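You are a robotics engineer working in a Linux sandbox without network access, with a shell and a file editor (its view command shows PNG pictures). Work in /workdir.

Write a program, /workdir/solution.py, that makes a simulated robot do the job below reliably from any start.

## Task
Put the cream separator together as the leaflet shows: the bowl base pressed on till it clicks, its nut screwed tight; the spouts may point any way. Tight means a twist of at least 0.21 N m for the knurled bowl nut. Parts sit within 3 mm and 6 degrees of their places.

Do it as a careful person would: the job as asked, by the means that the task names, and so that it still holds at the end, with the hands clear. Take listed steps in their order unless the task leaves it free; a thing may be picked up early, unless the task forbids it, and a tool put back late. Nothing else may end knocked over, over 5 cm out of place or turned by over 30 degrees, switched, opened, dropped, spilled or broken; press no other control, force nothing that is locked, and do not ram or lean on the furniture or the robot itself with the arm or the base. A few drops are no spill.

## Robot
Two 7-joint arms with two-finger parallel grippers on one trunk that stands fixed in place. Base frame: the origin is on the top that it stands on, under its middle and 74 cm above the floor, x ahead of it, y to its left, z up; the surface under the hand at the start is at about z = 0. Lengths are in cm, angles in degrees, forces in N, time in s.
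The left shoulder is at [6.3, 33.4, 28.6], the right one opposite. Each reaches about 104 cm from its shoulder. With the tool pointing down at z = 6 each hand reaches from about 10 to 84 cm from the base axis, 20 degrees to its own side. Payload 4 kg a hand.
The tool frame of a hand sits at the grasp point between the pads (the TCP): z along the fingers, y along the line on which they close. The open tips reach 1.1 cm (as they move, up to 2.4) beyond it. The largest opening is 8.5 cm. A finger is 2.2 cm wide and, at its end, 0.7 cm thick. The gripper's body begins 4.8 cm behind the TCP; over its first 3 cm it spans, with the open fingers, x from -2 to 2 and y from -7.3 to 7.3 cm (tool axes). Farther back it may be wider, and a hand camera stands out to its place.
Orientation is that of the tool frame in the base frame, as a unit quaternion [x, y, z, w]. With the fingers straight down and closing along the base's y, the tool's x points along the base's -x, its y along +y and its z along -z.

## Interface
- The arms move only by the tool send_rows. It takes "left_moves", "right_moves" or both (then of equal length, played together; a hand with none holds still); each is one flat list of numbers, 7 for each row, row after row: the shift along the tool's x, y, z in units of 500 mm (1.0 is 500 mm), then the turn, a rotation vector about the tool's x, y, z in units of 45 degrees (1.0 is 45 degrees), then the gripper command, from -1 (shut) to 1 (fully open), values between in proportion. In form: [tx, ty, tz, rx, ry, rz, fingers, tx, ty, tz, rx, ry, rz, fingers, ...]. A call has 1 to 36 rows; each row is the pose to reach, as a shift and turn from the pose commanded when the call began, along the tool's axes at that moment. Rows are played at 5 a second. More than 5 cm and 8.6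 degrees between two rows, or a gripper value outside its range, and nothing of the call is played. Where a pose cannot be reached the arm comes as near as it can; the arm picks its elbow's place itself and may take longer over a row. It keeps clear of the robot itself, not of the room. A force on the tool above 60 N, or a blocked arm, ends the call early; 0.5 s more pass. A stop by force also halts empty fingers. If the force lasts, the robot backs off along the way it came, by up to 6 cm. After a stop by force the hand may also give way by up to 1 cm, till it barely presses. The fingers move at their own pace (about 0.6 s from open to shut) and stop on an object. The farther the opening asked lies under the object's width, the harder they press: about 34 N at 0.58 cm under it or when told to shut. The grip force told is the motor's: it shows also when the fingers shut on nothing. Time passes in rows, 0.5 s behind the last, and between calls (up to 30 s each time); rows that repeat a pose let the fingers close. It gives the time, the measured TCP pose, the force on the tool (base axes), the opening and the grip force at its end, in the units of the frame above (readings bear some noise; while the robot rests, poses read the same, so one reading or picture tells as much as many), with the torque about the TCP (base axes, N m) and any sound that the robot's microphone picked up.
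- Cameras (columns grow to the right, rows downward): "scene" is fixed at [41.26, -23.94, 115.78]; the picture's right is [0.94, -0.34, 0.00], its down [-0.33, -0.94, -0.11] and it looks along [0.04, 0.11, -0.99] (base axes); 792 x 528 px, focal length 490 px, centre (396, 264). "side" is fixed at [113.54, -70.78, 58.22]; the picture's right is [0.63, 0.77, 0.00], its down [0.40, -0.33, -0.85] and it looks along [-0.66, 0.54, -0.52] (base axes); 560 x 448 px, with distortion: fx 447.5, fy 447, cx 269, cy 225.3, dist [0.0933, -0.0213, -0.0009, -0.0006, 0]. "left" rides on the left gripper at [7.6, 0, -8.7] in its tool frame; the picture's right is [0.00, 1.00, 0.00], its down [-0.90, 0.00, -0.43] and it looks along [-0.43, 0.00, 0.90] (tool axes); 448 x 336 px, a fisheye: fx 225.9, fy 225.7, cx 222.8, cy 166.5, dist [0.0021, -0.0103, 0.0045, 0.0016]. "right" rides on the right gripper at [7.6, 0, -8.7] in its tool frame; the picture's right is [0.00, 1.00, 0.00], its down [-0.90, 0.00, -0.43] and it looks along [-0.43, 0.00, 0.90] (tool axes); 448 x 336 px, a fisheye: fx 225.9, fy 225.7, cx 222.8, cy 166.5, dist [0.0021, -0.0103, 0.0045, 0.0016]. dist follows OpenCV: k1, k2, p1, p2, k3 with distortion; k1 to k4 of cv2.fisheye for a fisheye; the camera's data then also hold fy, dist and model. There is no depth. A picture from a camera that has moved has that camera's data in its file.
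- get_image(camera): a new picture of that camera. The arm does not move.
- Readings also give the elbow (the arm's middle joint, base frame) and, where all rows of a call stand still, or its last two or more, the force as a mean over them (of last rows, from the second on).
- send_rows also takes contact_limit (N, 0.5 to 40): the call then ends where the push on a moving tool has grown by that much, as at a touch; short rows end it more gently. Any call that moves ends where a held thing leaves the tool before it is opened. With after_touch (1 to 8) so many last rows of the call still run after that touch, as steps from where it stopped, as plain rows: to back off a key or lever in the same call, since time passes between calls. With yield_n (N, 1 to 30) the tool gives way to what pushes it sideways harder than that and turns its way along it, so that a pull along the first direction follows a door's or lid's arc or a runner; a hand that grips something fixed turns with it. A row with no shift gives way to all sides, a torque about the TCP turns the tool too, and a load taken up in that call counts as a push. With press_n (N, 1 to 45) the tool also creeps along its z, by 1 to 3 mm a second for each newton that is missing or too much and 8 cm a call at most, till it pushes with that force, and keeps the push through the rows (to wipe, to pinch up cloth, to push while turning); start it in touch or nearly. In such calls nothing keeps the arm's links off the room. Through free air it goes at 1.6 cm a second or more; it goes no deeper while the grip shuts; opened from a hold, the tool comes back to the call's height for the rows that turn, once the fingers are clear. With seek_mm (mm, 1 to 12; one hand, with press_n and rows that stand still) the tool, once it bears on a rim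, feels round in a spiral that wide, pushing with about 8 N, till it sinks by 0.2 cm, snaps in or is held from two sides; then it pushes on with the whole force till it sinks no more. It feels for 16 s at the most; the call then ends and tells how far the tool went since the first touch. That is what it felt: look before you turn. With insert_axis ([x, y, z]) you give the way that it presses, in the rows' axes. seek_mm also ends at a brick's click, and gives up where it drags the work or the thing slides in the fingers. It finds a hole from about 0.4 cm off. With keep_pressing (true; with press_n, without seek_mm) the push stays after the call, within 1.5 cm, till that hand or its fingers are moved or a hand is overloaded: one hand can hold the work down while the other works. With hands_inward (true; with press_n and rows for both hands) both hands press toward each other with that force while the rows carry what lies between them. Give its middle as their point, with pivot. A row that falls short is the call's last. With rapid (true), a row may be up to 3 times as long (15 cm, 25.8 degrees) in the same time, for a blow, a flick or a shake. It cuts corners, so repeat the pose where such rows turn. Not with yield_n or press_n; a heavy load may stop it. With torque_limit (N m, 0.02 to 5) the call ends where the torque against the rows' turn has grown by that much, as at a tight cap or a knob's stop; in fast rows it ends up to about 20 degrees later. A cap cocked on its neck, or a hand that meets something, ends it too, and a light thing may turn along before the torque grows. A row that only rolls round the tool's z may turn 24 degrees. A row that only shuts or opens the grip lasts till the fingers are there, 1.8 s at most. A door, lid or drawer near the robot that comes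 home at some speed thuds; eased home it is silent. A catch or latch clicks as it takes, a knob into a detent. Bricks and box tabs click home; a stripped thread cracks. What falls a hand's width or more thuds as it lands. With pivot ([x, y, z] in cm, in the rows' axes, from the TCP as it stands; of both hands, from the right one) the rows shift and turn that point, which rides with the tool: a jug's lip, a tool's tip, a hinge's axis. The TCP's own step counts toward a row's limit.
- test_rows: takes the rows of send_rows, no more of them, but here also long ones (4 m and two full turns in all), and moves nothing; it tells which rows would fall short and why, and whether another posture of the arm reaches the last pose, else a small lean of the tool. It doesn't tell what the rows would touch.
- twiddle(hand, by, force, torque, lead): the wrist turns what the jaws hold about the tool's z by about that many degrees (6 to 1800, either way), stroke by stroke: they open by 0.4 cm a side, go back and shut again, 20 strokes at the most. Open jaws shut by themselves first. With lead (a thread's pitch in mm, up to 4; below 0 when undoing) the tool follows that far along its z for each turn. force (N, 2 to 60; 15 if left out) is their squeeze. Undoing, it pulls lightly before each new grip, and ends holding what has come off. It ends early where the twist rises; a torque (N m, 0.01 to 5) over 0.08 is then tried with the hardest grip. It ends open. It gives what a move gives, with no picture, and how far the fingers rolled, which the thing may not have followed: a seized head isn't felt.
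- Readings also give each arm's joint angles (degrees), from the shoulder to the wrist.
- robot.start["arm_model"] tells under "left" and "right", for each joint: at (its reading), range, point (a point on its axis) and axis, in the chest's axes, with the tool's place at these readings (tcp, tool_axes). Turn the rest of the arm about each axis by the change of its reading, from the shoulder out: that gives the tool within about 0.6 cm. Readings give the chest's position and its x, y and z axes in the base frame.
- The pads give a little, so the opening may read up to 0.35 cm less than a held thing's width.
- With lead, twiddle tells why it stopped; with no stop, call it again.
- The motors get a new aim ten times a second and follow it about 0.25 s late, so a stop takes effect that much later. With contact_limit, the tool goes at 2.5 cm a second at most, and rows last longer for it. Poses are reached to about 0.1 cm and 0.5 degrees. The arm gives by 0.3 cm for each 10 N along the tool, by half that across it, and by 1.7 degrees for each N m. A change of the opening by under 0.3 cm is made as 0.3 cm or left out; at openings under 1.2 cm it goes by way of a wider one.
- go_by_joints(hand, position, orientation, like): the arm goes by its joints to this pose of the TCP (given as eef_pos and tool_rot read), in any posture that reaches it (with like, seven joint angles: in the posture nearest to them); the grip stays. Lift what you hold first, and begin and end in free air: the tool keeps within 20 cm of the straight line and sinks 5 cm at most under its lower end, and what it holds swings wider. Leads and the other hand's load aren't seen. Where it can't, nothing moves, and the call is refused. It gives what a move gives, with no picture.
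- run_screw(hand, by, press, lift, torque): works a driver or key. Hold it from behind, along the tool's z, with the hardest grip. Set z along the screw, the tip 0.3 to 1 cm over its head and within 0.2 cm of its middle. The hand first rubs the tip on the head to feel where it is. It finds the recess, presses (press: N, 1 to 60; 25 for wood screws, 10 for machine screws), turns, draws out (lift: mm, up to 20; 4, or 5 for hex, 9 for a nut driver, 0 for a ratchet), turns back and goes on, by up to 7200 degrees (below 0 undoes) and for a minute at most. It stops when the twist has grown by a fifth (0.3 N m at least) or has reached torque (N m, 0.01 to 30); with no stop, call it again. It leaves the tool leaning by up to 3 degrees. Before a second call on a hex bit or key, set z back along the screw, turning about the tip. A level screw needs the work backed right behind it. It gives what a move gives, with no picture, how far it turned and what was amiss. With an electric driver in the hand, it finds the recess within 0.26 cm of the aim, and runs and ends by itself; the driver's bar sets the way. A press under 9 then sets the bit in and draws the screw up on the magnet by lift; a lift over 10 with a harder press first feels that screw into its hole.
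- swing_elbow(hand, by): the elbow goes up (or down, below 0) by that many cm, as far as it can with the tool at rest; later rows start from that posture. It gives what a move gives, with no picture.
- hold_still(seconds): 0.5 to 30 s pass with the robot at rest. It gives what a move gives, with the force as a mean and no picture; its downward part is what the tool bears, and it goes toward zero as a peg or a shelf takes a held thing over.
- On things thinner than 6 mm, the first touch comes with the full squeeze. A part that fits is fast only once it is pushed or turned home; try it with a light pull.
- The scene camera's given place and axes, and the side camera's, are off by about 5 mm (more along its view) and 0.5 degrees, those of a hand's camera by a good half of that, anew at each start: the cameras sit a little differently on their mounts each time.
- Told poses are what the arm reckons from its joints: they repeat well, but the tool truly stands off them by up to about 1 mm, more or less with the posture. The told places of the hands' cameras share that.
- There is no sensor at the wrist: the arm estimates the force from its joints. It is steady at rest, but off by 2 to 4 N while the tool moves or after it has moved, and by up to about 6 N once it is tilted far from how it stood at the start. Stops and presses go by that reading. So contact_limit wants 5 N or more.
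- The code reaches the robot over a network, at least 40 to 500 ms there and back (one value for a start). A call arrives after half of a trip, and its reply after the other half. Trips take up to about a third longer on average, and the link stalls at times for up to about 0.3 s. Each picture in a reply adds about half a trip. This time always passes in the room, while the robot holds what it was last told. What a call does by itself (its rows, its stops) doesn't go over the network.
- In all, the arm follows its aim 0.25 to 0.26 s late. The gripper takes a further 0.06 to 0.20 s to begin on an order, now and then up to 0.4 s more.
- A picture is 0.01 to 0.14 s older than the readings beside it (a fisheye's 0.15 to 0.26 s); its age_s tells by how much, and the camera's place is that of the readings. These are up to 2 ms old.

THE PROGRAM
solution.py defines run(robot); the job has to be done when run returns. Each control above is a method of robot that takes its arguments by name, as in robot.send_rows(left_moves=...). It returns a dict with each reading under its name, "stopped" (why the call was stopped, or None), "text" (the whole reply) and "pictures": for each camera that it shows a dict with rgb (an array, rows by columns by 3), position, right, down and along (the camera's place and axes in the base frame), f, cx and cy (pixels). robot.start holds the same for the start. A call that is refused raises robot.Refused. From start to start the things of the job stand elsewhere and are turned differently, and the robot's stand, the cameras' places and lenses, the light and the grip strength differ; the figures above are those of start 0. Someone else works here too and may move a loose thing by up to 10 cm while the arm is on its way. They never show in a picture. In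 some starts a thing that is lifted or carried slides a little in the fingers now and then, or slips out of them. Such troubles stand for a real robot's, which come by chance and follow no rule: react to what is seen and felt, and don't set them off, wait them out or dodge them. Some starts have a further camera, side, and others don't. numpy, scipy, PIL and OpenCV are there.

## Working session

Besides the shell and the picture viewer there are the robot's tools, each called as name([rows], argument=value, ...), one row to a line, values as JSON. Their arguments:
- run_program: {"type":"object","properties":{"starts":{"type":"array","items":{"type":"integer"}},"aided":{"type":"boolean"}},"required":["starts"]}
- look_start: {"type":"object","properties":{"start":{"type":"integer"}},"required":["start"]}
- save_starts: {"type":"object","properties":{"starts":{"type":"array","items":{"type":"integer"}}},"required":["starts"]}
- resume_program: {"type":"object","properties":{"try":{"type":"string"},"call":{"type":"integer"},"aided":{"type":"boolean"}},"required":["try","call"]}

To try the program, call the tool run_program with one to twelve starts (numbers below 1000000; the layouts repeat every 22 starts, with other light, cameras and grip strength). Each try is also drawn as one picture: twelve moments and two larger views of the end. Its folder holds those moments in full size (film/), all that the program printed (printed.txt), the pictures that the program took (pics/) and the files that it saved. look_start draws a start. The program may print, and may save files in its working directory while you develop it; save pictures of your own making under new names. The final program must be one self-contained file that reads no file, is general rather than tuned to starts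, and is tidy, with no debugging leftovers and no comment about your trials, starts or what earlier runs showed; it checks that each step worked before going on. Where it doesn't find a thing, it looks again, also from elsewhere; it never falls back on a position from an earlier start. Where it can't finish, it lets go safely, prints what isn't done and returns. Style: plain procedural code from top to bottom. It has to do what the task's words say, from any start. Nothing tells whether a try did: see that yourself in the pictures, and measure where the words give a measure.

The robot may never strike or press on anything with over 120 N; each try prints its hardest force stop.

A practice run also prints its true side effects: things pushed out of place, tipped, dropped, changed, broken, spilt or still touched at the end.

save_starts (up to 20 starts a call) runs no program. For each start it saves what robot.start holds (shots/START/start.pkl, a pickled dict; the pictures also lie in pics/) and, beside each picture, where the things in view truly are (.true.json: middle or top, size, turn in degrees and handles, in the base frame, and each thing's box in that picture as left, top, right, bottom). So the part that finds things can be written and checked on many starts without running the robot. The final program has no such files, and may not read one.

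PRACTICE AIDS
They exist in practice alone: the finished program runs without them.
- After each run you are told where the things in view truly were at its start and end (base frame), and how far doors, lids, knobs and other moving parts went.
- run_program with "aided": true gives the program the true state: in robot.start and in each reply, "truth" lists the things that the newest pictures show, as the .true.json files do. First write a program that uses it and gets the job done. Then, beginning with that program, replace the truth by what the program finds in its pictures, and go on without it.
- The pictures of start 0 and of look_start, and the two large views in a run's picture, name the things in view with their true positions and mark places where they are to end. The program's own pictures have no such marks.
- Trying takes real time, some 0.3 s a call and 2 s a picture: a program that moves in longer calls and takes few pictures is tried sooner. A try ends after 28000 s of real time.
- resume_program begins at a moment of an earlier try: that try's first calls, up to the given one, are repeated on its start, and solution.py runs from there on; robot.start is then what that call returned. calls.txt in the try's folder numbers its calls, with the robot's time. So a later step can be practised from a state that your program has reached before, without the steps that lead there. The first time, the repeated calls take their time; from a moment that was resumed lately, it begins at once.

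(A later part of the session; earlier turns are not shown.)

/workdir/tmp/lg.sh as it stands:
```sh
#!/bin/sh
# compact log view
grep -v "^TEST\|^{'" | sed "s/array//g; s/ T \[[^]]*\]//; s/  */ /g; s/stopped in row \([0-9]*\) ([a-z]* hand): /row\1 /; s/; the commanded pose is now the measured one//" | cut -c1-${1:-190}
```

run_program(starts=[0,1,2,3,4,5,8,9,10,11], aided=true)

```text
start 0: the program ran to its end; ended at 808 s after 367 calls; force stops 0; side effects: none; picture: runs/017_start0/film.png
truly, at the start (base frame, cm): bowl distributor middle [55.2, -34.8, 3.0], turned 139.0 degrees; bowl disc middle [79.2, -30.7, 3.5], turned 135.0 degrees; bowl disc middle [73.9, -25.4, 3.5], turned 135.0 degrees; bowl disc middle [68.6, -20.1, 3.5], turned 135.0 degrees; bowl disc middle [63.3, -14.8, 3.5], turned 135.0 degrees; bowl disc middle [73.9, -36.1, 3.5], turned 135.0 degrees; bowl disc middle [68.6, -30.8, 3.5], turned 135.0 degrees; bowl disc middle [63.3, -25.5, 3.5], turned 135.0 degrees; necked disc middle [61.1, -40.5, 1.7], turned 148.0 degrees; bowl hood middle [72.5, -48.3, 3.9], turned 142.0 degrees; skim milk spout middle [44.8, 4.3, 3.7], turned -51.0 degrees; cream spout middle [26.9, 21.4, 2.4], turned -48.0 degrees; float chamber middle [25.1, -5.0, 1.7], turned 129.0 degrees; milk float middle [55.6, -10.7, 1.2], turned 139.0 degrees; milk tank middle [13.6, 9.5, 3.6], turned 146.0 degrees; tap plug middle [57.9, -20.2, 5.1], turned 135.0 degrees
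truly, at the end (base frame, cm): bowl distributor middle [43.2, -13.4, 10.7], turned 171.0 degrees; bowl disc middle [43.2, -13.4, 11.8], turned 164.0 degrees; bowl disc middle [43.2, -13.4, 10.8], turned 169.0 degrees; bowl disc middle [43.2, -13.4, 9.8], turned 161.0 degrees; bowl disc middle [43.2, -13.4, 8.8], turned 173.0 degrees; bowl disc middle [43.2, -13.4, 11.3], turned 164.0 degrees; bowl disc middle [43.2, -13.4, 10.3], turned 164.0 degrees; bowl disc middle [43.2, -13.4, 9.3], turned 168.0 degrees; necked disc middle [43.2, -13.4, 13.0], turned -179.0 degrees; bowl hood middle [43.2, -13.4, 11.6], turned -177.0 degrees; skim milk spout middle [44.8, 4.3, 3.7], turned -51.0 degrees; cream spout middle [26.9, 21.4, 2.4], turned -48.0 degrees; float chamber middle [25.1, -5.0, 1.7], turned 129.0 degrees; milk float middle [55.6, -10.7, 1.2], turned 139.0 degrees; milk tank middle [13.6, 9.5, 3.6], turned 146.0 degrees; tap plug middle [57.9, -20.2, 5.1], turned 135.0 degrees
Not done, still to be fitted: nut, skim spout, cream spout, float chamber, float, tank, tap plug

start 1: the program ran to its end; ended at 934 s after 413 calls; force stops 0; side effects: none; picture: runs/017_start1/film.png
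truly, at the start (base frame, cm): bowl distributor middle [38.4, -14.0, 3.0], turned 84.0 degrees; bowl disc middle [54.3, -27.8, 3.5], turned 90.0 degrees; bowl disc middle [54.3, -20.3, 3.5], turned 90.0 degrees; bowl disc middle [54.3, -12.8, 3.5], turned 90.0 degrees; bowl disc middle [54.3, -5.3, 3.5], turned 90.0 degrees; bowl disc middle [46.7, -27.8, 3.5], turned 90.0 degrees; bowl disc middle [46.7, -20.3, 3.5], turned 90.0 degrees; bowl disc middle [46.7, -12.8, 3.5], turned 90.0 degrees; necked disc middle [34.8, -25.3, 1.7], turned 69.0 degrees; bowl hood middle [28.7, -35.3, 3.9], turned 114.0 degrees; skim milk spout middle [54.9, 18.4, 3.7], turned -103.0 degrees; cream spout middle [51.5, 47.0, 2.4], turned -94.0 degrees; float chamber middle [34.4, 26.7, 1.7], turned 60.0 degrees; milk float middle [51.2, 4.0, 1.2], turned 90.0 degrees; milk tank middle [29.2, 46.1, 3.6], turned 95.0 degrees; tap plug middle [46.7, -5.3, 5.1], turned 90.0 degrees
truly, at the end (base frame, cm): bowl distributor middle [41.1, 10.0, 10.7], turned 107.0 degrees; bowl disc middle [41.0, 10.0, 11.8], turned 101.0 degrees; bowl disc middle [41.0, 10.0, 10.8], turned 97.0 degrees; bowl disc middle [41.0, 10.0, 9.8], turned 104.0 degrees; bowl disc middle [41.0, 10.0, 8.8], turned 107.0 degrees; bowl disc middle [41.0, 10.0, 11.3], turned 100.0 degrees; bowl disc middle [41.0, 10.0, 10.3], turned 98.0 degrees; bowl disc middle [41.0, 10.0, 9.3], turned 101.0 degrees; necked disc middle [41.0, 10.1, 13.0], turned 104.0 degrees; bowl hood middle [41.0, 10.0, 11.6], turned 169.0 degrees; skim milk spout middle [54.9, 18.4, 3.7], turned -103.0 degrees; cream spout middle [51.5, 47.0, 2.4], turned -94.0 degrees; float chamber middle [34.4, 26.7, 1.7], turned 60.0 degrees; milk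 float middle [51.2, 4.0, 1.2], turned 90.0 degrees; milk tank middle [29.2, 46.1, 3.6], turned 95.0 degrees; tap plug middle [46.7, -5.3, 5.1], turned 90.0 degrees
Not done, still to be fitted: nut, skim spout, cream spout, float chamber, float, tank, tap plug

start 2: the program ran to its end; ended at 1046 s after 480 calls; force stops 0; side effects: none; picture: runs/017_start2/film.png
truly, at the start (base frame, cm): bowl distributor middle [30.4, -44.7, 3.0], turned 89.0 degrees; bowl disc middle [49.3, -62.7, 3.5], turned 90.0 degrees; bowl disc middle [49.3, -55.2, 3.5], turned 90.0 degrees; bowl disc middle [49.3, -47.7, 3.5], turned 90.0 degrees; bowl disc middle [49.3, -40.2, 3.5], turned 90.0 degrees; bowl disc middle [41.7, -62.7, 3.5], turned 90.0 degrees; bowl disc middle [41.7, -55.2, 3.5], turned 90.0 degrees; bowl disc middle [41.7, -47.7, 3.5], turned 90.0 degrees; necked disc middle [29.0, -57.0, 1.7], turned 95.0 degrees; bowl hood middle [32.7, -65.9, 3.9], turned 93.0 degrees; skim milk spout middle [49.6, -13.6, 3.7], turned -103.0 degrees; cream spout middle [45.4, 7.6, 2.4], turned -94.0 degrees; float chamber middle [26.3, -12.0, 1.7], turned 106.0 degrees; milk float middle [45.4, -32.4, 1.2], turned 90.0 degrees; milk tank middle [23.0, 12.0, 3.6], turned 83.0 degrees; tap plug middle [41.7, -40.2, 5.1], turned 90.0 degrees
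truly, at the end (base frame, cm): bowl distributor middle [36.0, -25.0, 10.7], turned 129.0 degrees; bowl disc middle [35.9, -25.0, 11.8], turned 140.0 degrees; bowl disc middle [36.0, -25.0, 10.8], turned 164.0 degrees; bowl disc middle [36.0, -25.0, 9.8], turned 138.0 degrees; bowl disc middle [36.0, -25.0, 8.8], turned 66.0 degrees; bowl disc middle [36.0, -25.0, 11.3], turned 146.0 degrees; bowl disc middle [36.0, -25.0, 10.3], turned 58.0 degrees; bowl disc middle [36.0, -25.0, 9.3], turned 66.0 degrees; necked disc middle [35.9, -25.0, 13.0], turned 158.0 degrees; bowl hood middle [35.9, -25.0, 11.6], turned -175.0 degrees; skim milk spout middle [49.6, -13.6, 3.7], turned -103.0 degrees; cream spout middle [45.4, 7.6, 2.4], turned -94.0 degrees; float chamber middle [26.3, -12.0, 1.7], turned 106.0 degrees; milk float middle [45.4, -32.4, 1.2], turned 90.0 degrees; milk tank middle [23.0, 12.0, 3.6], turned 83.0 degrees; tap plug middle [41.7, -40.2, 5.1], turned 90.0 degrees
Not done, still to be fitted: nut, skim spout, cream spout, float chamber, float, tank, tap plug

start 3: the program ran to its end; ended at 943 s after 399 calls; force stops 0; side effects: none; picture: runs/017_start3/film.png
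truly, at the start (base frame, cm): bowl distributor middle [37.1, -4.6, 3.0], turned 80.0 degrees; bowl disc middle [54.3, -17.8, 3.5], turned 90.0 degrees; bowl disc middle [54.3, -10.3, 3.5], turned 90.0 degrees; bowl disc middle [54.3, -2.8, 3.5], turned 90.0 degrees; bowl disc middle [54.3, 4.7, 3.5], turned 90.0 degrees; bowl disc middle [46.7, -17.8, 3.5], turned 90.0 degrees; bowl disc middle [46.7, -10.3, 3.5], turned 90.0 degrees; bowl disc middle [46.7, -2.8, 3.5], turned 90.0 degrees; necked disc middle [33.7, -12.7, 1.7], turned 93.0 degrees; bowl hood middle [32.1, -25.7, 3.9], turned 58.0 degrees; skim milk spout middle [52.9, 31.0, 3.7], turned -102.0 degrees; cream spout middle [46.4, 56.4, 2.4], turned -67.0 degrees; float chamber middle [31.8, 35.8, 1.7], turned 58.0 degrees; milk float middle [50.8, 13.4, 1.2], turned 83.0 degrees; milk tank middle [26.7, 55.2, 3.6], turned 94.0 degrees; tap plug middle [46.7, 4.7, 5.1], turned 90.0 degrees
truly, at the end (base frame, cm): bowl distributor middle [41.0, 19.9, 10.7], turned 111.0 degrees; bowl disc middle [41.0, 19.9, 11.8], turned 112.0 degrees; bowl disc middle [41.0, 19.9, 10.8], turned 125.0 degrees; bowl disc middle [41.0, 19.9, 9.8], turned 117.0 degrees; bowl disc middle [41.0, 19.9, 8.8], turned 114.0 degrees; bowl disc middle [41.0, 19.9, 11.3], turned 107.0 degrees; bowl disc middle [41.0, 19.9, 10.3], turned 113.0 degrees; bowl disc middle [41.0, 19.9, 9.3], turned 117.0 degrees; necked disc middle [41.0, 19.9, 13.0], turned 112.0 degrees; bowl hood middle [41.0, 19.9, 11.6], turned 98.0 degrees; skim milk spout middle [52.9, 31.0, 3.7], turned -102.0 degrees; cream spout middle [46.4, 56.4, 2.4], turned -67.0 degrees; float chamber middle [31.8, 35.8, 1.7], turned 58.0 degrees; milk float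 middle [50.8, 13.4, 1.2], turned 83.0 degrees; milk tank middle [26.7, 55.2, 3.6], turned 94.0 degrees; tap plug middle [46.7, 4.7, 5.1], turned 90.0 degrees
Not done, still to be fitted: nut, skim spout, cream spout, float chamber, float, tank, tap plug

start 4: the program ran to its end; ended at 845 s after 368 calls; force stops 0; side effects: none; picture: runs/017_start4/film.png
truly, at the start (base frame, cm): bowl distributor middle [55.6, -35.7, 3.0], turned 123.0 degrees; bowl disc middle [79.2, -30.7, 3.5], turned 135.0 degrees; bowl disc middle [73.9, -25.4, 3.5], turned 135.0 degrees; bowl disc middle [68.6, -20.1, 3.5], turned 135.0 degrees; bowl disc middle [63.3, -14.8, 3.5], turned 135.0 degrees; bowl disc middle [73.9, -36.1, 3.5], turned 135.0 degrees; bowl disc middle [68.6, -30.8, 3.5], turned 135.0 degrees; bowl disc middle [63.3, -25.5, 3.5], turned 135.0 degrees; necked disc middle [62.0, -41.1, 1.7], turned 159.0 degrees; bowl hood middle [76.9, -46.5, 3.9], turned 113.0 degrees; skim milk spout middle [44.9, 2.8, 3.7], turned -45.0 degrees; cream spout middle [30.8, 16.5, 2.4], turned -45.0 degrees; float chamber middle [26.2, -3.8, 1.7], turned 132.0 degrees; milk float middle [53.6, -8.9, 1.2], turned 135.0 degrees; milk tank middle [13.2, 10.4, 3.6], turned 137.0 degrees; tap plug middle [58.0, -20.2, 5.1], turned 135.0 degrees
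truly, at the end (base frame, cm): bowl distributor middle [43.1, -13.5, 10.7], turned 153.0 degrees; bowl disc middle [43.2, -13.4, 11.8], turned 167.0 degrees; bowl disc middle [43.1, -13.4, 10.8], turned 167.0 degrees; bowl disc middle [43.1, -13.4, 9.8], turned 160.0 degrees; bowl disc middle [43.1, -13.4, 8.8], turned 79.0 degrees; bowl disc middle [43.1, -13.4, 11.3], turned 166.0 degrees; bowl disc middle [43.1, -13.4, 10.3], turned 167.0 degrees; bowl disc middle [43.1, -13.5, 9.3], turned 166.0 degrees; necked disc middle [43.2, -13.4, 13.0], turned -160.0 degrees; bowl hood middle [43.1, -13.5, 11.6], turned 152.0 degrees; skim milk spout middle [44.9, 2.8, 3.7], turned -45.0 degrees; cream spout middle [30.8, 16.5, 2.4], turned -45.0 degrees; float chamber middle [26.2, -3.8, 1.7], turned 132.0 degrees; milk float middle [53.6, -8.9, 1.2], turned 135.0 degrees; milk tank middle [13.2, 10.4, 3.6], turned 137.0 degrees; tap plug middle [58.0, -20.2, 5.1], turned 135.0 degrees
Not done, still to be fitted: nut, skim spout, cream spout, float chamber, float, tank, tap plug

start 5: the program ran to its end; ended at 848 s after 429 calls; force stops 0; side effects: none; picture: runs/017_start5/film.png
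truly, at the start (base frame, cm): bowl distributor middle [30.8, -55.3, 3.0], turned 100.0 degrees; bowl disc middle [54.3, -67.8, 3.5], turned 90.0 degrees; bowl disc middle [54.3, -60.3, 3.5], turned 90.0 degrees; bowl disc middle [54.3, -52.8, 3.5], turned 90.0 degrees; bowl disc middle [54.3, -45.3, 3.5], turned 90.0 degrees; bowl disc middle [46.7, -67.8, 3.5], turned 90.0 degrees; bowl disc middle [46.7, -60.3, 3.5], turned 90.0 degrees; bowl disc middle [46.7, -52.8, 3.5], turned 90.0 degrees; necked disc middle [32.6, -63.2, 1.7], turned 91.0 degrees; bowl hood middle [35.4, -74.5, 3.9], turned 62.0 degrees; skim milk spout middle [53.2, -17.3, 3.7], turned -98.0 degrees; cream spout middle [55.3, 3.8, 2.4], turned -84.0 degrees; float chamber middle [23.1, -23.9, 1.7], turned 70.0 degrees; milk float middle [52.1, -35.2, 1.2], turned 93.0 degrees; milk tank middle [31.1, 4.3, 3.6], turned 99.0 degrees; tap plug middle [46.7, -45.3, 5.1], turned 90.0 degrees
truly, at the end (base frame, cm): bowl distributor middle [41.0, -30.1, 10.7], turned 147.0 degrees; bowl disc middle [41.0, -30.1, 11.8], turned 133.0 degrees; bowl disc middle [41.0, -30.1, 10.8], turned 155.0 degrees; bowl disc middle [41.0, -30.1, 9.8], turned 144.0 degrees; bowl disc middle [41.0, -30.1, 8.8], turned 136.0 degrees; bowl disc middle [41.0, -30.1, 11.3], turned 137.0 degrees; bowl disc middle [41.0, -30.1, 10.3], turned 141.0 degrees; bowl disc middle [41.0, -30.1, 9.3], turned 141.0 degrees; necked disc middle [41.1, -30.0, 13.0], turned 145.0 degrees; bowl hood middle [41.0, -30.1, 11.6], turned 122.0 degrees; skim milk spout middle [41.9, -33.0, 9.3], turned -73.0 degrees; cream spout middle [39.6, -32.7, 14.8], turned -118.0 degrees; float chamber middle [41.1, -30.0, 18.3], turned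 -28.0 degrees; milk float middle [41.0, -30.0, 18.7], turned 102.0 degrees; milk tank middle [41.0, -30.1, 23.0], turned 48.0 degrees; tap plug middle [41.0, -30.1, 24.1], turned 111.0 degrees
The separator is put together.

start 8: the program ran to its end; ended at 968 s after 412 calls; force stops 0; side effects: none; picture: runs/017_start8/film.png
truly, at the start (base frame, cm): bowl distributor middle [32.0, -54.7, 3.0], turned 87.0 degrees; bowl disc middle [54.3, -67.7, 3.5], turned 90.0 degrees; bowl disc middle [54.3, -60.2, 3.5], turned 90.0 degrees; bowl disc middle [54.3, -52.7, 3.5], turned 90.0 degrees; bowl disc middle [54.3, -45.2, 3.5], turned 90.0 degrees; bowl disc middle [46.7, -67.7, 3.5], turned 90.0 degrees; bowl disc middle [46.7, -60.2, 3.5], turned 90.0 degrees; bowl disc middle [46.7, -52.7, 3.5], turned 90.0 degrees; necked disc middle [36.5, -62.6, 1.7], turned 73.0 degrees; bowl hood middle [34.8, -72.6, 3.9], turned 58.0 degrees; skim milk spout middle [53.3, -18.5, 3.7], turned -91.0 degrees; cream spout middle [50.6, 9.0, 2.4], turned -93.0 degrees; float chamber middle [31.8, -18.3, 1.7], turned 118.0 degrees; milk float middle [51.7, -37.0, 1.2], turned 87.0 degrees; milk tank middle [30.1, 8.2, 3.6], turned 78.0 degrees; tap plug middle [46.7, -45.2, 5.1], turned 90.0 degrees
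truly, at the end (base frame, cm): bowl distributor middle [41.0, -30.1, 10.7], turned 132.0 degrees; bowl disc middle [41.0, -30.0, 11.8], turned 133.0 degrees; bowl disc middle [41.0, -30.0, 10.8], turned 142.0 degrees; bowl disc middle [41.0, -30.0, 9.8], turned 139.0 degrees; bowl disc middle [41.0, -30.0, 8.8], turned 142.0 degrees; bowl disc middle [41.0, -30.0, 11.3], turned 142.0 degrees; bowl disc middle [41.0, -30.0, 10.3], turned 49.0 degrees; bowl disc middle [41.0, -30.0, 9.3], turned 141.0 degrees; necked disc middle [41.0, -30.0, 13.0], turned 123.0 degrees; bowl hood middle [41.1, -30.0, 11.6], turned 114.0 degrees; skim milk spout middle [53.3, -18.5, 3.7], turned -91.0 degrees; cream spout middle [50.6, 9.0, 2.4], turned -93.0 degrees; float chamber middle [31.8, -18.3, 1.7], turned 118.0 degrees; milk float middle [51.7, -37.0, 1.2], turned 87.0 degrees; milk tank middle [30.1, 8.2, 3.6], turned 78.0 degrees; tap plug middle [46.7, -45.2, 5.1], turned 90.0 degrees
Not done, still to be fitted: nut, skim spout, cream spout, float chamber, float, tank, tap plug

start 9: the program ran to its end; ended at 1020 s after 422 calls; force stops 0; side effects: none; picture: runs/017_start9/film.png
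truly, at the start (base frame, cm): bowl distributor middle [37.5, -35.2, 3.0], turned 101.0 degrees; bowl disc middle [79.2, -30.7, 3.5], turned 135.0 degrees; bowl disc middle [73.9, -25.4, 3.5], turned 135.0 degrees; bowl disc middle [68.6, -20.1, 3.5], turned 135.0 degrees; bowl disc middle [63.3, -14.8, 3.5], turned 135.0 degrees; bowl disc middle [73.9, -36.1, 3.5], turned 135.0 degrees; bowl disc middle [68.6, -30.8, 3.5], turned 135.0 degrees; bowl disc middle [63.3, -25.5, 3.5], turned 135.0 degrees; necked disc middle [45.5, -45.1, 1.7], turned 165.0 degrees; bowl hood middle [70.1, -48.6, 3.9], turned 146.0 degrees; skim milk spout middle [44.0, 3.9, 3.7], turned -43.0 degrees; cream spout middle [31.4, 18.9, 2.4], turned -45.0 degrees; float chamber middle [29.2, -4.1, 1.7], turned 124.0 degrees; milk float middle [53.6, -8.8, 1.2], turned 148.0 degrees; milk tank middle [15.3, 7.4, 3.6], turned 128.0 degrees; tap plug middle [58.0, -20.2, 5.1], turned 135.0 degrees
truly, at the end (base frame, cm): bowl distributor middle [43.2, -13.4, 10.7], turned 133.0 degrees; bowl disc middle [43.2, -13.4, 11.8], turned 165.0 degrees; bowl disc middle [43.1, -13.4, 10.8], turned 161.0 degrees; bowl disc middle [43.1, -13.4, 9.8], turned 162.0 degrees; bowl disc middle [43.1, -13.4, 8.8], turned 167.0 degrees; bowl disc middle [43.2, -13.4, 11.3], turned 165.0 degrees; bowl disc middle [43.1, -13.4, 10.3], turned 167.0 degrees; bowl disc middle [43.1, -13.4, 9.3], turned 167.0 degrees; necked disc middle [43.2, -13.4, 13.0], turned -149.0 degrees; bowl hood middle [43.1, -13.5, 11.6], turned -177.0 degrees; skim milk spout middle [44.0, 3.9, 3.7], turned -43.0 degrees; cream spout middle [31.4, 18.9, 2.4], turned -45.0 degrees; float chamber middle [29.2, -4.1, 1.7],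 turned 124.0 degrees; milk float middle [53.6, -8.8, 1.2], turned 148.0 degrees; milk tank middle [15.3, 7.4, 3.6], turned 128.0 degrees; tap plug middle [58.0, -20.2, 5.1], turned 135.0 degrees
Not done, still to be fitted: nut, skim spout, cream spout, float chamber, float, tank, tap plug

start 10: the program ran to its end; ended at 874 s after 372 calls; force stops 0; side effects: none; picture: runs/017_start10/film.png
truly, at the start (base frame, cm): bowl distributor middle [33.1, -49.9, 3.0], turned 76.0 degrees; bowl disc middle [49.3, -62.7, 3.5], turned 90.0 degrees; bowl disc middle [49.3, -55.2, 3.5], turned 90.0 degrees; bowl disc middle [49.3, -47.7, 3.5], turned 90.0 degrees; bowl disc middle [49.3, -40.2, 3.5], turned 90.0 degrees; bowl disc middle [41.7, -62.7, 3.5], turned 90.0 degrees; bowl disc middle [41.7, -55.2, 3.5], turned 90.0 degrees; bowl disc middle [41.7, -47.7, 3.5], turned 90.0 degrees; necked disc middle [30.8, -59.1, 1.7], turned 88.0 degrees; bowl hood middle [31.8, -70.9, 3.9], turned 60.0 degrees; skim milk spout middle [47.7, -12.1, 3.7], turned -96.0 degrees; cream spout middle [48.3, 12.5, 2.4], turned -95.0 degrees; float chamber middle [20.9, -10.7, 1.7], turned 65.0 degrees; milk float middle [46.2, -31.0, 1.2], turned 90.0 degrees; milk tank middle [24.4, 13.0, 3.6], turned 110.0 degrees; tap plug middle [41.7, -40.2, 5.1], turned 90.0 degrees
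truly, at the end (base frame, cm): bowl distributor middle [36.0, -25.0, 10.7], turned 123.0 degrees; bowl disc middle [36.0, -24.9, 11.8], turned 142.0 degrees; bowl disc middle [36.0, -24.9, 10.8], turned 162.0 degrees; bowl disc middle [36.0, -24.9, 9.8], turned 149.0 degrees; bowl disc middle [36.0, -24.9, 8.8], turned 156.0 degrees; bowl disc middle [36.0, -24.9, 11.3], turned 148.0 degrees; bowl disc middle [36.0, -24.9, 10.3], turned 149.0 degrees; bowl disc middle [36.0, -24.9, 9.3], turned 156.0 degrees; necked disc middle [36.0, -24.9, 13.0], turned 152.0 degrees; bowl hood middle [36.0, -24.9, 11.6], turned 131.0 degrees; skim milk spout middle [47.7, -12.1, 3.7], turned -96.0 degrees; cream spout middle [48.3, 12.5, 2.4], turned -95.0 degrees; float chamber middle [20.9, -10.7, 1.7], turned 65.0 degrees; milk float middle [46.2, -31.0, 1.2], turned 90.0 degrees; milk tank middle [24.4, 13.0, 3.6], turned 110.0 degrees; tap plug middle [41.7, -40.2, 5.1], turned 90.0 degrees
Not done, still to be fitted: nut, skim spout, cream spout, float chamber, float, tank, tap plug

start 11: the program ran to its end; ended at 900 s after 365 calls; force stops 0; side effects: none; picture: runs/017_start11/film.png
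truly, at the start (base frame, cm): bowl distributor middle [17.1, -47.6, 3.0], turned 113.0 degrees; bowl disc middle [44.3, -67.8, 3.5], turned 90.0 degrees; bowl disc middle [44.3, -60.3, 3.5], turned 90.0 degrees; bowl disc middle [44.3, -52.8, 3.5], turned 90.0 degrees; bowl disc middle [44.3, -45.3, 3.5], turned 90.0 degrees; bowl disc middle [36.7, -67.8, 3.5], turned 90.0 degrees; bowl disc middle [36.7, -60.3, 3.5], turned 90.0 degrees; bowl disc middle [36.7, -52.8, 3.5], turned 90.0 degrees; necked disc middle [24.0, -60.2, 1.7], turned 118.0 degrees; bowl hood middle [28.3, -75.8, 3.9], turned 95.0 degrees; skim milk spout middle [43.6, -19.5, 3.7], turned -102.0 degrees; cream spout middle [38.7, 4.9, 2.4], turned -73.0 degrees; float chamber middle [16.6, -12.3, 1.7], turned 114.0 degrees; milk float middle [41.8, -37.0, 1.2], turned 95.0 degrees; milk tank middle [18.3, 6.4, 3.6], turned 91.0 degrees; tap plug middle [36.7, -45.3, 5.1], turned 90.0 degrees
truly, at the end (base frame, cm): bowl distributor middle [31.0, -30.0, 10.7], turned 173.0 degrees; bowl disc middle [31.0, -30.0, 11.8], turned 142.0 degrees; bowl disc middle [31.0, -30.0, 10.8], turned 142.0 degrees; bowl disc middle [31.0, -30.0, 9.8], turned 153.0 degrees; bowl disc middle [31.0, -30.0, 8.8], turned 144.0 degrees; bowl disc middle [31.0, -30.0, 11.3], turned 142.0 degrees; bowl disc middle [31.0, -30.0, 10.3], turned 142.0 degrees; bowl disc middle [31.0, -30.0, 9.3], turned 140.0 degrees; necked disc middle [31.0, -29.9, 13.0], turned -176.0 degrees; bowl hood middle [31.0, -29.9, 11.6], turned 165.0 degrees; skim milk spout middle [43.6, -19.5, 3.7], turned -102.0 degrees; cream spout middle [38.7, 4.9, 2.4], turned -73.0 degrees; float chamber middle [16.6, -12.3, 1.7], turned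 114.0 degrees; milk float middle [41.8, -37.0, 1.2], turned 95.0 degrees; milk tank middle [18.3, 6.4, 3.6], turned 91.0 degrees; tap plug middle [36.7, -45.3, 5.1], turned 90.0 degrees
Not done, still to be fitted: nut, skim spout, cream spout, float chamber, float, tank, tap plug
```

```bash
cd /workdir; for s in 0 1 5 9; do echo "--- $s"; awk '/== fit nut 0/,/== fit nut 2/' runs/017_start$s/log.txt | grep -v "^spot\|^plan" | tmp/lg.sh 250 | tail -n +9 | head -32; done; grep -h "^END" runs/017*/log.txt
```

```text
--- 0
gripped nut [60.6 -7.07 0. ] [60.56 -7.09 0. ] [0. 0. 1.] 0.81 gap 2.75
 #286 t=479.0 r [60.6 -7.1 5.13 55.44 -0.11 -0.2 ] F [-0.7, 1.7, -0.9] gap 2.75 33.9 J [ 8 61 -40 68 39 64 6] 
 #287 t=481.8 r [ 43.17 -13.42 21.26 28.71 0.06 0.22] F [-1.4, 1.0, -0.8] gap 2.75 33.9 J [ -4 28 -46 98 22 64 -20] 
 true in tool necked disc [0.03 0.03 8.26] tilt 1 [43.2, -13.4, 13.0]
steady nut [ 0.09 -0.04 -0.18] match 0.70
hold nut (([ 0.01, -0.01, 2.62]), ([-0., 0., -1.])) shift [ 0.09 -0.04 -0.18] turn 0.0 match 0.70
 #289 t=483.5 r [ 43.26 -13.39 20.06 28.71 0.06 0.22] F [-0.9, 2.1, 0.0] gap 2.75 33.9 J [ -4 29 -46 99 23 62 -21] 
 #290 t=484.3 r [ 43.25 -13.38 19.56 28.71 0.06 0.22] F [1.2, 1.8, 0.5] gap 2.75 33.7 J [ -3 29 -45 100 23 61 -21] 
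 #291 t=486.2 r [ 43.19 -13.38 19.33 28.71 0.06 0.22] F [0.6, 0.9, 0.7] gap 2.75 33.8 J [ -3 29 -45 100 23 60 -21] ['row6 touch']
 #292 t=487.7 r [ 43.19 -13.38 19.33 28.24 0.03 0.11] F [0.5, 1.3, 1.0] gap 2.75 34.1 J [ -3 29 -45 100 23 60 -21] ['row5 touch']
down nut 0 False (([ 43.19, -13.36, 16.71]), ([ 0., -0., 1.])) rest 16.7
 #293 t=554.5 r [ 43.18 -13.47 18.73 -191.25 -0.29 -0.6 ] F [-1.5, 1.4, -0.3] gap 4.12 0.0 J [ 75 41 79 104 -43 72 -175] ['fingers rolled: 940.0', 'strokes: 6']
 #294 t=559.1 r [ 43.19 -13.35 18.84 -38.07 -0.1 -0.4 ] F [-1.0, 1.5, 0.8] gap 4.12 0.0 J [ 56 26 40 102 -19 59 -47] 
 #295 t=561.5 r [ 43.17 -13.31 18.83 28.24 -0.11 -0.44] F [0.6, 2.0, -0.3] gap 4.12 0.0 J [ 44 23 22 102 -10 57 10] 
 #296 t=627.5 r [ 43.14 -13.46 18.33 -191.36 0.41 -0.65] F [-0.3, 1.4, -0.6] gap 3.92 0.1 J [ 74 42 78 104 -44 72 -175] ['fingers rolled: 940.0', 'strokes: 6']
 #297 t=632.1 r [ 43.21 -13.31 18.33 -38.28 0.33 -0.61] F [-1.3, 1.1, 0.2] gap 3.92 0.1 J [ 56 26 40 103 -19 58 -48] 
 #298 t=634.5 r [ 43.2 -13.31 18.34 28.35 -0. -0.47] F [-0.1, 1.7, -0.1] gap 3.92 0.2 J [ 44 23 21 103 -9 56 10] 
 #299 t=664.9 r [ 43.17 -13.39 18.15 -19.92 0.27 -0.19] F [0.0, 1.0, -0.4] gap 3.92 0.1 J [ 47 24 26 103 -12 56 -36] ['fingers rolled: 273.0', 'strokes: 4', 'stopped: the twist at the wrist rose to the torque asked for']
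tighten the twist at the wrist rose to the torque asked for 2153.0 1.2100000000000009 1.1961111111111111 1.1799999999999997
 #300 t=666.1 r [ 43.17 -13.39 18.15 -19.92 0.27 -0.19] F [0.2, 1.1, -0.6] gap 4.32 0.1 J [ 47 24 26 103 -12 56 -36] 
 #301 t=667.1 r [ 43.17 -13.37 21.13 -19.92 0.36 -0.05] F [0.2, 2.3, -1.3] gap 4.32 0.1 J [ 48 22 27 100 -11 60 -37] 
 #302 t=667.9 r [ 43.16 -13.41 21.13 -19.92 0.27 -0.19] F [0.2, 2.4, -1.7] gap 4.32 0.0 J [ 48 22 27 100 -11 61 -37] 
seated nut 1 [-0.01 -0.02 -1.21] tilt 0.1 match 0.56
 #304 t=670.5 r [ 33.54 -18.64 24.72 28.49 -0.25 -0.05] F [0.8, 2.6, -1.3] gap 8.53 0.1 J [ 44 4 18 114 -1 62 3] 
 #306 t=672.3 r [40.75 -6.77 24.68 28.49 -0.08 0.14] F [-0.9, 0.4, 0.8] gap 8.53 0.1 J [49 20 16 93 -6 67 -2] 
 #308 t=674.1 r [ 47.32 -19.02 24.65 28.38 -0.08 0.14] F [0.1, 2.1, 0.1] gap 8.53 0.0 J [32 21 19 93 -7 67 17] 
seated nut 3 [ 0.09 0.04 -0.89] tilt 0.6 match 0.62
== fit nut 1
 #310 t=676.8 r [ 33.48 -18.65 20.04 28.49 -0.08 0.14] F [-1.4, 1.2, -0.1] gap 8.53 0.1 J [ 40 8 14 120 -3 52 4] 
 #312 t=678.6 r [40.79 -6.74 19.98 28.49 -0.08 0.14] F [-0.6, 2.0, 0.2] gap 8.53 0.0 J [47 24 14 98 -6 59 -2] 
 #314 t=680.4 r [ 47.39 -19.01 20.01 28.38 0.06 0.22] F [-0.5, 1.9, 0.1] gap 8.53 0.0 J [29 24 16 98 -7 60 17] 
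likeliest nut [(([ 43.21, -13.34, 16.74]), ([-0.03, -0.03, -1. ]), 0.76), (([ 59.35, -22.09, -0.66]), ([ 0. , -0.01, 1. ]), 0.44), (([ 35.87, -11.84, 3.15]), ([-0.92, 0.02, 0.39]), 0.29)]
--- 1
 true in tool milk float [-5.27 2.67 1.48] tilt 0 [51.2, 4.0, 1.2]
gripped nut [56.9 5.47 0. ] [56.84 5.4 0. ] [0. 0. 1.] 0.83 gap 2.81
 #290 t=532.4 l [ 56.94 5.36 5.11 -14.01 -0.1 -0.13] F [-1.4, -0.8, -0.5] gap 2.81 28.9 J [ 27 51 -2 76 2 53 -16] 
 #291 t=535.4 l [ 40.99 9.9 21.28 -33.94 -0.04 -0.25] F [0.8, -1.9, 0.7] gap 2.81 29.0 J [26 21 -9 99 4 60 -3] 
 true in tool necked disc [-0.04 -0.13 8.28] tilt 1 [41.0, 10.0, 13.0]
steady nut [ 0.39 0.04 -0.49] match 0.79
hold nut (([-0.13, -0.05, 2.67]), ([-0., 0., -1.])) shift [ 0.39 0.04 -0.49] turn 0.0 match 0.79
 #293 t=537.5 l [ 40.74 10.09 19.63 -33.83 -0.04 -0.25] F [-0.7, -1.3, 0.7] gap 2.81 29.1 J [ 26 22 -9 102 4 57 -3] 
 #294 t=538.5 l [ 40.91 10.02 19.39 -33.83 0.29 -0.15] F [2.6, -0.9, 1.2] gap 2.77 28.6 J [ 26 22 -9 102 4 56 -3] 
 #295 t=540.0 l [ 40.91 10.02 19.39 -33.94 0.51 -0.09] F [1.8, -0.6, -1.0] gap 2.77 28.5 J [ 26 22 -9 102 4 56 -3] ['row4 touch']
 #296 t=541.7 l [ 40.9 10.02 19.39 -33.94 0.54 -0.19] F [2.0, -0.4, -0.9] gap 2.77 28.7 J [ 26 22 -9 102 4 56 -3] ['row5 touch']
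down nut 0 False (([41.13, 9.87, 17.21]), ([-0.01, 0.01, 1. ])) rest 16.7
 true in tool necked disc [ 0.03 -0.06 6.39] tilt 1 [41.0, 10.0, 13.0]
steady nut [ 0.12 -0.01 0.04] match 0.84
hold nut (([ 0.26, -0.01, 2.18]), ([-0., 0., -1.])) shift [ 0.12 -0.01 0.04] turn 0.0 match 0.84
 #298 t=542.9 l [ 40.76 10.18 19.84 -33.83 -0.14 0.08] F [-0.9, -1.5, -2.9] gap 2.77 29.2 J [ 26 22 -9 101 4 57 -3] 
 #299 t=543.8 l [ 40.78 10.16 19.86 -33.83 -0.14 0.08] F [-0.6, -1.7, -1.1] gap 2.77 29.6 J [ 26 22 -9 101 4 58 -3] 
 #300 t=545.2 l [ 40.82 10.11 19.42 -33.83 0.14 -0.08] F [0.7, -2.4, 1.0] gap 2.61 28.6 J [ 26 22 -9 102 4 56 -3] ['row2 touch']
 #301 t=546.4 l [ 40.8 10.11 19.41 -33.94 0.25 -0.04] F [1.9, -2.6, 4.9] gap 2.61 28.9 J [ 26 22 -9 102 4 56 -3] 
 #302 t=548.0 l [ 40.82 10.1 19.41 -33.94 -0. 0. ] F [-0.5, -0.6, 0.7] gap 2.61 29.2 J [ 26 22 -9 102 4 57 -3] ['row5 touch']
 #303 t=549.7 l [ 40.81 10.1 19.41 -33.83 -0. 0. ] F [0.3, -0.6, 0.5] gap 2.61 29.1 J [ 26 22 -9 102 4 57 -3] ['row5 touch']
down nut 1 False (([41.03, 9.96, 17.23]), ([-0., 0., 1.])) rest 16.7
 #304 t=567.0 l [ 40.88 10.12 19.35 -33.35 0.14 -0.08] F [-3.1, -1.5, 9.3] gap 2.61 28.8 J [ 26 22 -9 102 4 56 -4] ['the left tool went since the first touch: [0.07, 0.02, -0.04]']
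 #305 t=567.9 l [ 40.88 10.12 19.35 -33.35 0.14 -0.08] F [-4.0, -0.6, 13.5] gap 2.61 29.0 J [ 26 22 -9 102 4 56 -4] 
 #306 t=569.5 l [ 40.86 10.13 19.34 -33.35 0.29 -0.15] F [-0.7, -4.0, 1.1] gap 2.61 29.0 J [ 26 22 -9 102 4 56 -4] ['row4 touch']
 #307 t=571.3 l [ 40.88 10.12 19.35 -33.61 -0.04 -0.25] F [0.6, -4.0, -0.4] gap 2.61 28.5 J [ 26 22 -10 102 4 56 -4] ['row5 touch']
down nut 1 True (([41.09, 9.98, 17.17]), ([0., 0., 1.])) rest 16.7
 true in tool necked disc [ 0.12 -0.08 6.35] tilt 1 [41.0, 10.1, 13.0]
steady nut [-0.14 0.01 0.38] match 0.77
hold nut (([ 0.26, -0.01, 2.18]), ([-0., 0., -1.])) shift [-0.14 0.01 0.38] turn 0.0 match 0.77
 #309 t=572.6 l [ 40.92 10.36 19.82 -33.46 -0. 0. ] F [0.4, -1.3, -2.8] gap 2.61 28.8 J [ 26 22 -9 101 4 57 -3] 
 #310 t=573.5 l [ 40.82 10.32 19.94 -34.08 -0.33 -0.1 ] F [1.5, 0.7, -1.9] gap 2.61 28.3 J [ 26 22 -10 101 4 58 -3] 
--- 5
gripped nut [ 60.66 -31.3 0. ] [ 60.64 -31.34 0. ] [0. 0. 1.] 0.83 gap 2.67
 #286 t=474.1 r [ 60.65 -31.31 5.1 2.41 0.23 0.22] F [-0.5, 1.4, -0.2] gap 2.67 30.8 J [-21 56 -42 83 41 57 -29] 
 #287 t=477.1 r [ 41.19 -30.06 21.33 5.5 0.02 0.34] F [0.9, 0.8, 0.6] gap 2.67 30.6 J [-42 24 -62 110 24 61 -24] 
 true in tool necked disc [-0.2 0.07 8.33] tilt 1 [41.0, -30.1, 13.0]
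steady nut [-0.01 0.04 0. ] match 0.78
hold nut (([-0.03, 0.01, 2.61]), ([ 0., -0., -1.])) shift [-0.01 0.04 0. ] turn 0.0 match 0.78
 #289 t=478.8 r [ 41.19 -30.09 19.98 5.5 -0.1 0.35] F [0.0, 0.8, 1.7] gap 2.67 30.9 J [-40 25 -60 111 25 59 -25] 
 #290 t=479.5 r [ 41.24 -30.09 19.55 5.5 0.02 0.34] F [-0.5, -0.3, 1.4] gap 2.67 30.3 J [-40 25 -60 112 25 58 -26] 
 #291 t=481.4 r [ 41.25 -29.99 19.3 5.62 0.02 0.34] F [-1.3, -0.6, 1.2] gap 2.6 30.1 J [-40 25 -59 112 25 57 -26] ['row6 touch']
 #292 t=482.8 r [ 41.25 -29.99 19.3 5.5 0.02 0.34] F [-1.0, -0.8, 1.4] gap 2.6 30.6 J [-39 25 -59 112 25 57 -26] ['row4 touch']
down nut 0 False (([ 41.22, -29.99, 16.69]), ([ 0., -0., 1.])) rest 16.7
 #293 t=542.9 r [ 41.05 -30. 18.86 -144.47 0.39 0.84] F [-0.1, 0.3, 0.4] gap 3.91 0.0 J [ 19 14 17 114 -4 52 -145] ['fingers rolled: 870.0', 'strokes: 6']
 #294 t=547.5 r [ 41.18 -30.02 18.78 5.73 0.36 0.33] F [-0.7, 0.8, 0.6] gap 3.91 0.0 J [ -4 15 -10 114 3 51 -2] 
 #295 t=614.0 r [ 41.07 -30.04 18.36 -224.05 0.07 -0.47] F [-0.6, 0.9, 0.9] gap 4.19 0.0 J [ 62 43 93 116 -46 73 -175] ['fingers rolled: 950.0', 'strokes: 6']
 #296 t=618.6 r [ 41.17 -30.03 18.33 -69.8 0.17 -0.44] F [-0.7, 0.5, 0.5] gap 4.19 0.0 J [ 45 20 52 115 -19 54 -53] 
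 #297 t=621.2 r [ 41.18 -30.02 18.33 5.5 0.02 0.46] F [0.5, 0.9, 0.9] gap 4.19 0.1 J [ 31 16 33 115 -12 52 14] 
 #298 t=653.2 r [ 41.11 -29.97 18.1 -146.17 -0.47 0.02] F [-0.2, 0.5, 1.2] gap 3.91 0.1 J [ 54 24 66 116 -27 56 -120] ['fingers rolled: 386.0', 'strokes: 4', 'stopped: the twist at the wrist rose to the torque asked for']
tighten the twist at the wrist rose to the torque asked for 2206.0 1.1900000000000013 1.1900000000000013 1.1999999999999993
 #299 t=654.4 r [ 41.11 -29.97 18.09 -146.17 -0.47 0.02] F [-0.1, 0.6, 1.0] gap 4.31 0.0 J [ 54 24 66 116 -27 56 -120] 
 #300 t=655.4 r [ 41.1 -29.98 21.17 -146.17 -0.58 0.06] F [-0.7, 0.7, 1.0] gap 4.31 0.1 J [ 57 21 69 113 -23 60 -124] 
 #301 t=656.1 r [ 41.09 -29.99 21.12 -146.17 -0.47 0.02] F [-0.9, 0.6, 0.3] gap 4.31 0.0 J [ 57 21 69 113 -23 61 -124] 
seated nut 1 [-0.02 0. -0.25] tilt 0.2 match 0.75
== fit skim spout 0
 #303 t=662.2 r [ 50.82 -11.01 21.07 7. -0.24 -0.1 ] F [-0.2, -0.2, 1.9] gap 2.01 0.0 J [ 40 31 22 84 -12 67 -9] 
 #304 t=663.8 r [51.75 -9.1 14.41 22.15 -0.02 -0.11] F [-0.4, 0.8, 2.3] gap 2.01 0.1 J [ 38 37 18 86 -12 58 5] 
 #306 t=666.4 r [51.85 -9.13 10.58 21.68 -0.02 -0.11] F [0.2, 0.3, 2.0] gap 2.01 0.1 J [ 38 40 17 89 -13 53 5] 
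 #308 t=667.5 r [51.86 -9.13 10.58 21.68 -0.02 -0.11] F [0.3, 0.3, 1.6] gap 2.01 0.0 J [ 38 40 17 89 -13 53 5] 
 #309 t=669.0 r [51.83 -9.19 9.04 21.68 -0.02 -0.11] F [0.3, 0.1, 2.7] gap 2.01 0.2 J [ 37 42 16 90 -14 51 6] 
 #310 t=671.2 r [51.88 -9.23 7.74 21.68 -0.02 -0.11] F [-0.9, 0.5, 2.1] gap 2.01 0.1 J [ 37 43 16 90 -14 49 6] 
 #311 t=672.4 r [51.87 -9.23 7.72 21.68 -0. 0. ] F [-1.4, 0.7, 2.0] gap 0.4 27.4 J [ 37 43 16 90 -14 49 6] 
 true in tool skim milk spout [-1.65 8.03 4.02] tilt 0 [53.3, -17.3, 3.7]
gripped skim spout [ 53.85 -14.19 0. ] [ 53.95 -14.23 0. ] [0. 0. 1.] 0.75 gap 0.4
--- 9
gripped nut [58. -2.19 0. ] [58.05 -2.25 0. ] [0. 0. 1.] 0.85 gap 2.79
 #341 t=583.0 r [57.98 -2.2 5.16 30.96 -0.09 -0.33] F [-0.1, -0.5, -1.1] gap 2.79 36.4 J [ 25 55 -13 68 12 58 -8] 
 #342 t=585.7 r [ 43.13 -13.46 21.31 28.6 0.17 -0.28] F [1.6, -0.3, 1.8] gap 2.79 36.7 J [ 15 22 -17 99 8 60 -6] 
 true in tool necked disc [ 0.07 -0.06 8.31] tilt 1 [43.2, -13.4, 13.0]
steady nut [ 0.02 -0.01 0.04] match 0.68
hold nut (([0.03, 0.04, 2.64]), ([-0. , 0.01, -1. ])) shift [ 0.02 -0.01 0.04] turn 0.0 match 0.68
 #344 t=587.3 r [ 43.14 -13.46 20.06 28.6 0.03 -0.36] F [1.2, -0.4, 1.8] gap 2.79 36.7 J [ 15 23 -17 100 8 58 -7] 
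 #345 t=588.0 r [ 43.22 -13.43 19.57 28.6 0.17 -0.28] F [1.3, -0.2, 1.6] gap 2.79 36.5 J [ 15 23 -17 101 8 57 -7] 
 #346 t=589.9 r [ 43.13 -13.42 19.38 28.6 0.17 -0.28] F [0.6, 0.2, 1.6] gap 2.79 36.7 J [ 15 23 -17 101 8 57 -7] ['row7 touch']
 #347 t=591.4 r [ 43.13 -13.42 19.38 28.6 0.17 -0.28] F [0.8, 0.1, 1.7] gap 2.79 36.6 J [ 15 23 -17 101 8 57 -7] ['row5 touch']
down nut 0 False (([ 43.18, -13.45, 16.74]), ([-0., -0., 1.])) rest 16.7
 #348 t=656.8 r [ 43.11 -13.43 18.89 -191.25 -0.33 -0.15] F [-0.2, -1.6, 1.3] gap 4.2 0.1 J [ 76 41 79 104 -43 72 -175] ['fingers rolled: 940.0', 'strokes: 6']
 #349 t=661.5 r [ 43.21 -13.44 18.89 -38.18 -0.36 -0.37] F [0.7, -0.6, -0.3] gap 4.2 0.0 J [ 56 26 40 102 -19 59 -47] 
 #350 t=663.9 r [ 43.19 -13.43 18.82 28.6 -0.22 -0.42] F [1.0, 0.1, 0.8] gap 4.2 0.0 J [ 45 23 24 102 -10 57 11] 
 #351 t=728.7 r [ 43.13 -13.45 18.4 -190.91 -0.16 -0.71] F [0.6, -1.4, 0.2] gap 4.17 0.0 J [ 75 41 78 105 -44 71 -175] ['fingers rolled: 940.0', 'strokes: 6']
 #352 t=733.2 r [ 43.15 -13.39 18.35 -38.54 0.05 -0.83] F [0.8, -0.5, 0.4] gap 4.17 0.0 J [ 56 26 39 103 -18 58 -48] 
 #353 t=735.6 r [ 43.19 -13.37 18.3 28.38 -0.31 -0.75] F [0.4, -0.2, 0.7] gap 4.17 0.1 J [ 44 24 21 103 -9 56 9] 
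 #354 t=766.6 r [ 43.14 -13.38 18.13 -54.26 0.47 -0.41] F [1.7, -1.6, -0.2] gap 4.11 0.1 J [ 53 25 35 103 -16 57 -66] ['fingers rolled: 298.0', 'strokes: 4', 'stopped: the twist at the wrist rose to the torque asked for']
tighten the twist at the wrist rose to the torque asked for 2178.0 1.2399999999999984 1.21 1.25
 #355 t=767.6 r [ 43.14 -13.38 18.13 -54.26 0.47 -0.41] F [1.7, -1.6, -0.2] gap 4.41 0.1 J [ 53 25 35 103 -16 57 -66] 
 #356 t=768.5 r [ 43.12 -13.37 21.18 -54.26 0.51 -0.25] F [1.1, -0.5, 0.2] gap 4.41 0.2 J [ 54 23 36 100 -14 62 -68] 
 #357 t=769.3 r [ 43.14 -13.37 21.14 -54.26 0.47 -0.41] F [1.3, -0.4, 0.3] gap 4.41 0.0 J [ 54 23 36 100 -14 62 -68] 
seated nut 1 [-0.05 -0.04 -1.21] tilt 0.3 match 0.53
 #359 t=772.5 r [ 33.53 -18.65 24.74 28.6 -0.03 -0.11] F [0.8, -0.3, 0.1] gap 8.52 0.2 J [ 46 4 20 114 -2 62 3] 
 #361 t=774.2 r [40.77 -6.77 24.67 28.49 -0.14 -0.08] F [-0.5, -1.2, -0.2] gap 8.52 0.1 J [50 21 19 93 -7 67 -2] 
 #363 t=775.9 r [ 47.33 -19.12 24.7 28.49 -0.11 0.03] F [0.5, -0.3, 0.8] gap 8.52 0.0 J [33 21 21 93 -8 67 18] 
seated nut 3 [ 0.08 0.03 -0.93] tilt 0.7 match 0.58
== fit nut 1
 #365 t=778.5 r [ 33.46 -18.65 20.02 28.49 -0.14 -0.08] F [1.4, -0.5, 1.0] gap 8.52 0.0 J [ 42 8 16 120 -3 52 5] 
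 #367 t=780.2 r [40.84 -6.79 20.01 28.49 -0.14 -0.08] F [0.3, -0.2, 0.5] gap 8.52 0.1 J [49 24 16 98 -8 60 -1] 
 #369 t=781.8 r [ 47.39 -19.08 19.96 28.49 -0.11 0.03] F [1.0, 0.2, 0.5] gap 8.52 0.0 J [31 24 18 98 -8 59 18] 
likeliest nut [(([ 43.24, -13.45, 16.73]), ([-0.04, -0.04, -1. ]), 0.65), (([ 43.24, -13.45, 16.73]), ([-0.04, -0.04, -1. ]), 0.65), (([36.8 , 1.86, 14.91]), ([ 0.69, 0.7 , -0.18]), 0.48)]
END hood 11 cpu 136 rss 342
END hood 11 cpu 120 rss 341
END hood 11 cpu 128 rss 340
END hood 11 cpu 147 rss 340
END hood 11 cpu 186 rss 341
END hood 11 cpu 192 rss 340
END hood 11 cpu 118 rss 340
END tap plug 18 cpu 69 rss 354
END hood 11 cpu 255 rss 340
END hood 11 cpu 315 rss 341
```

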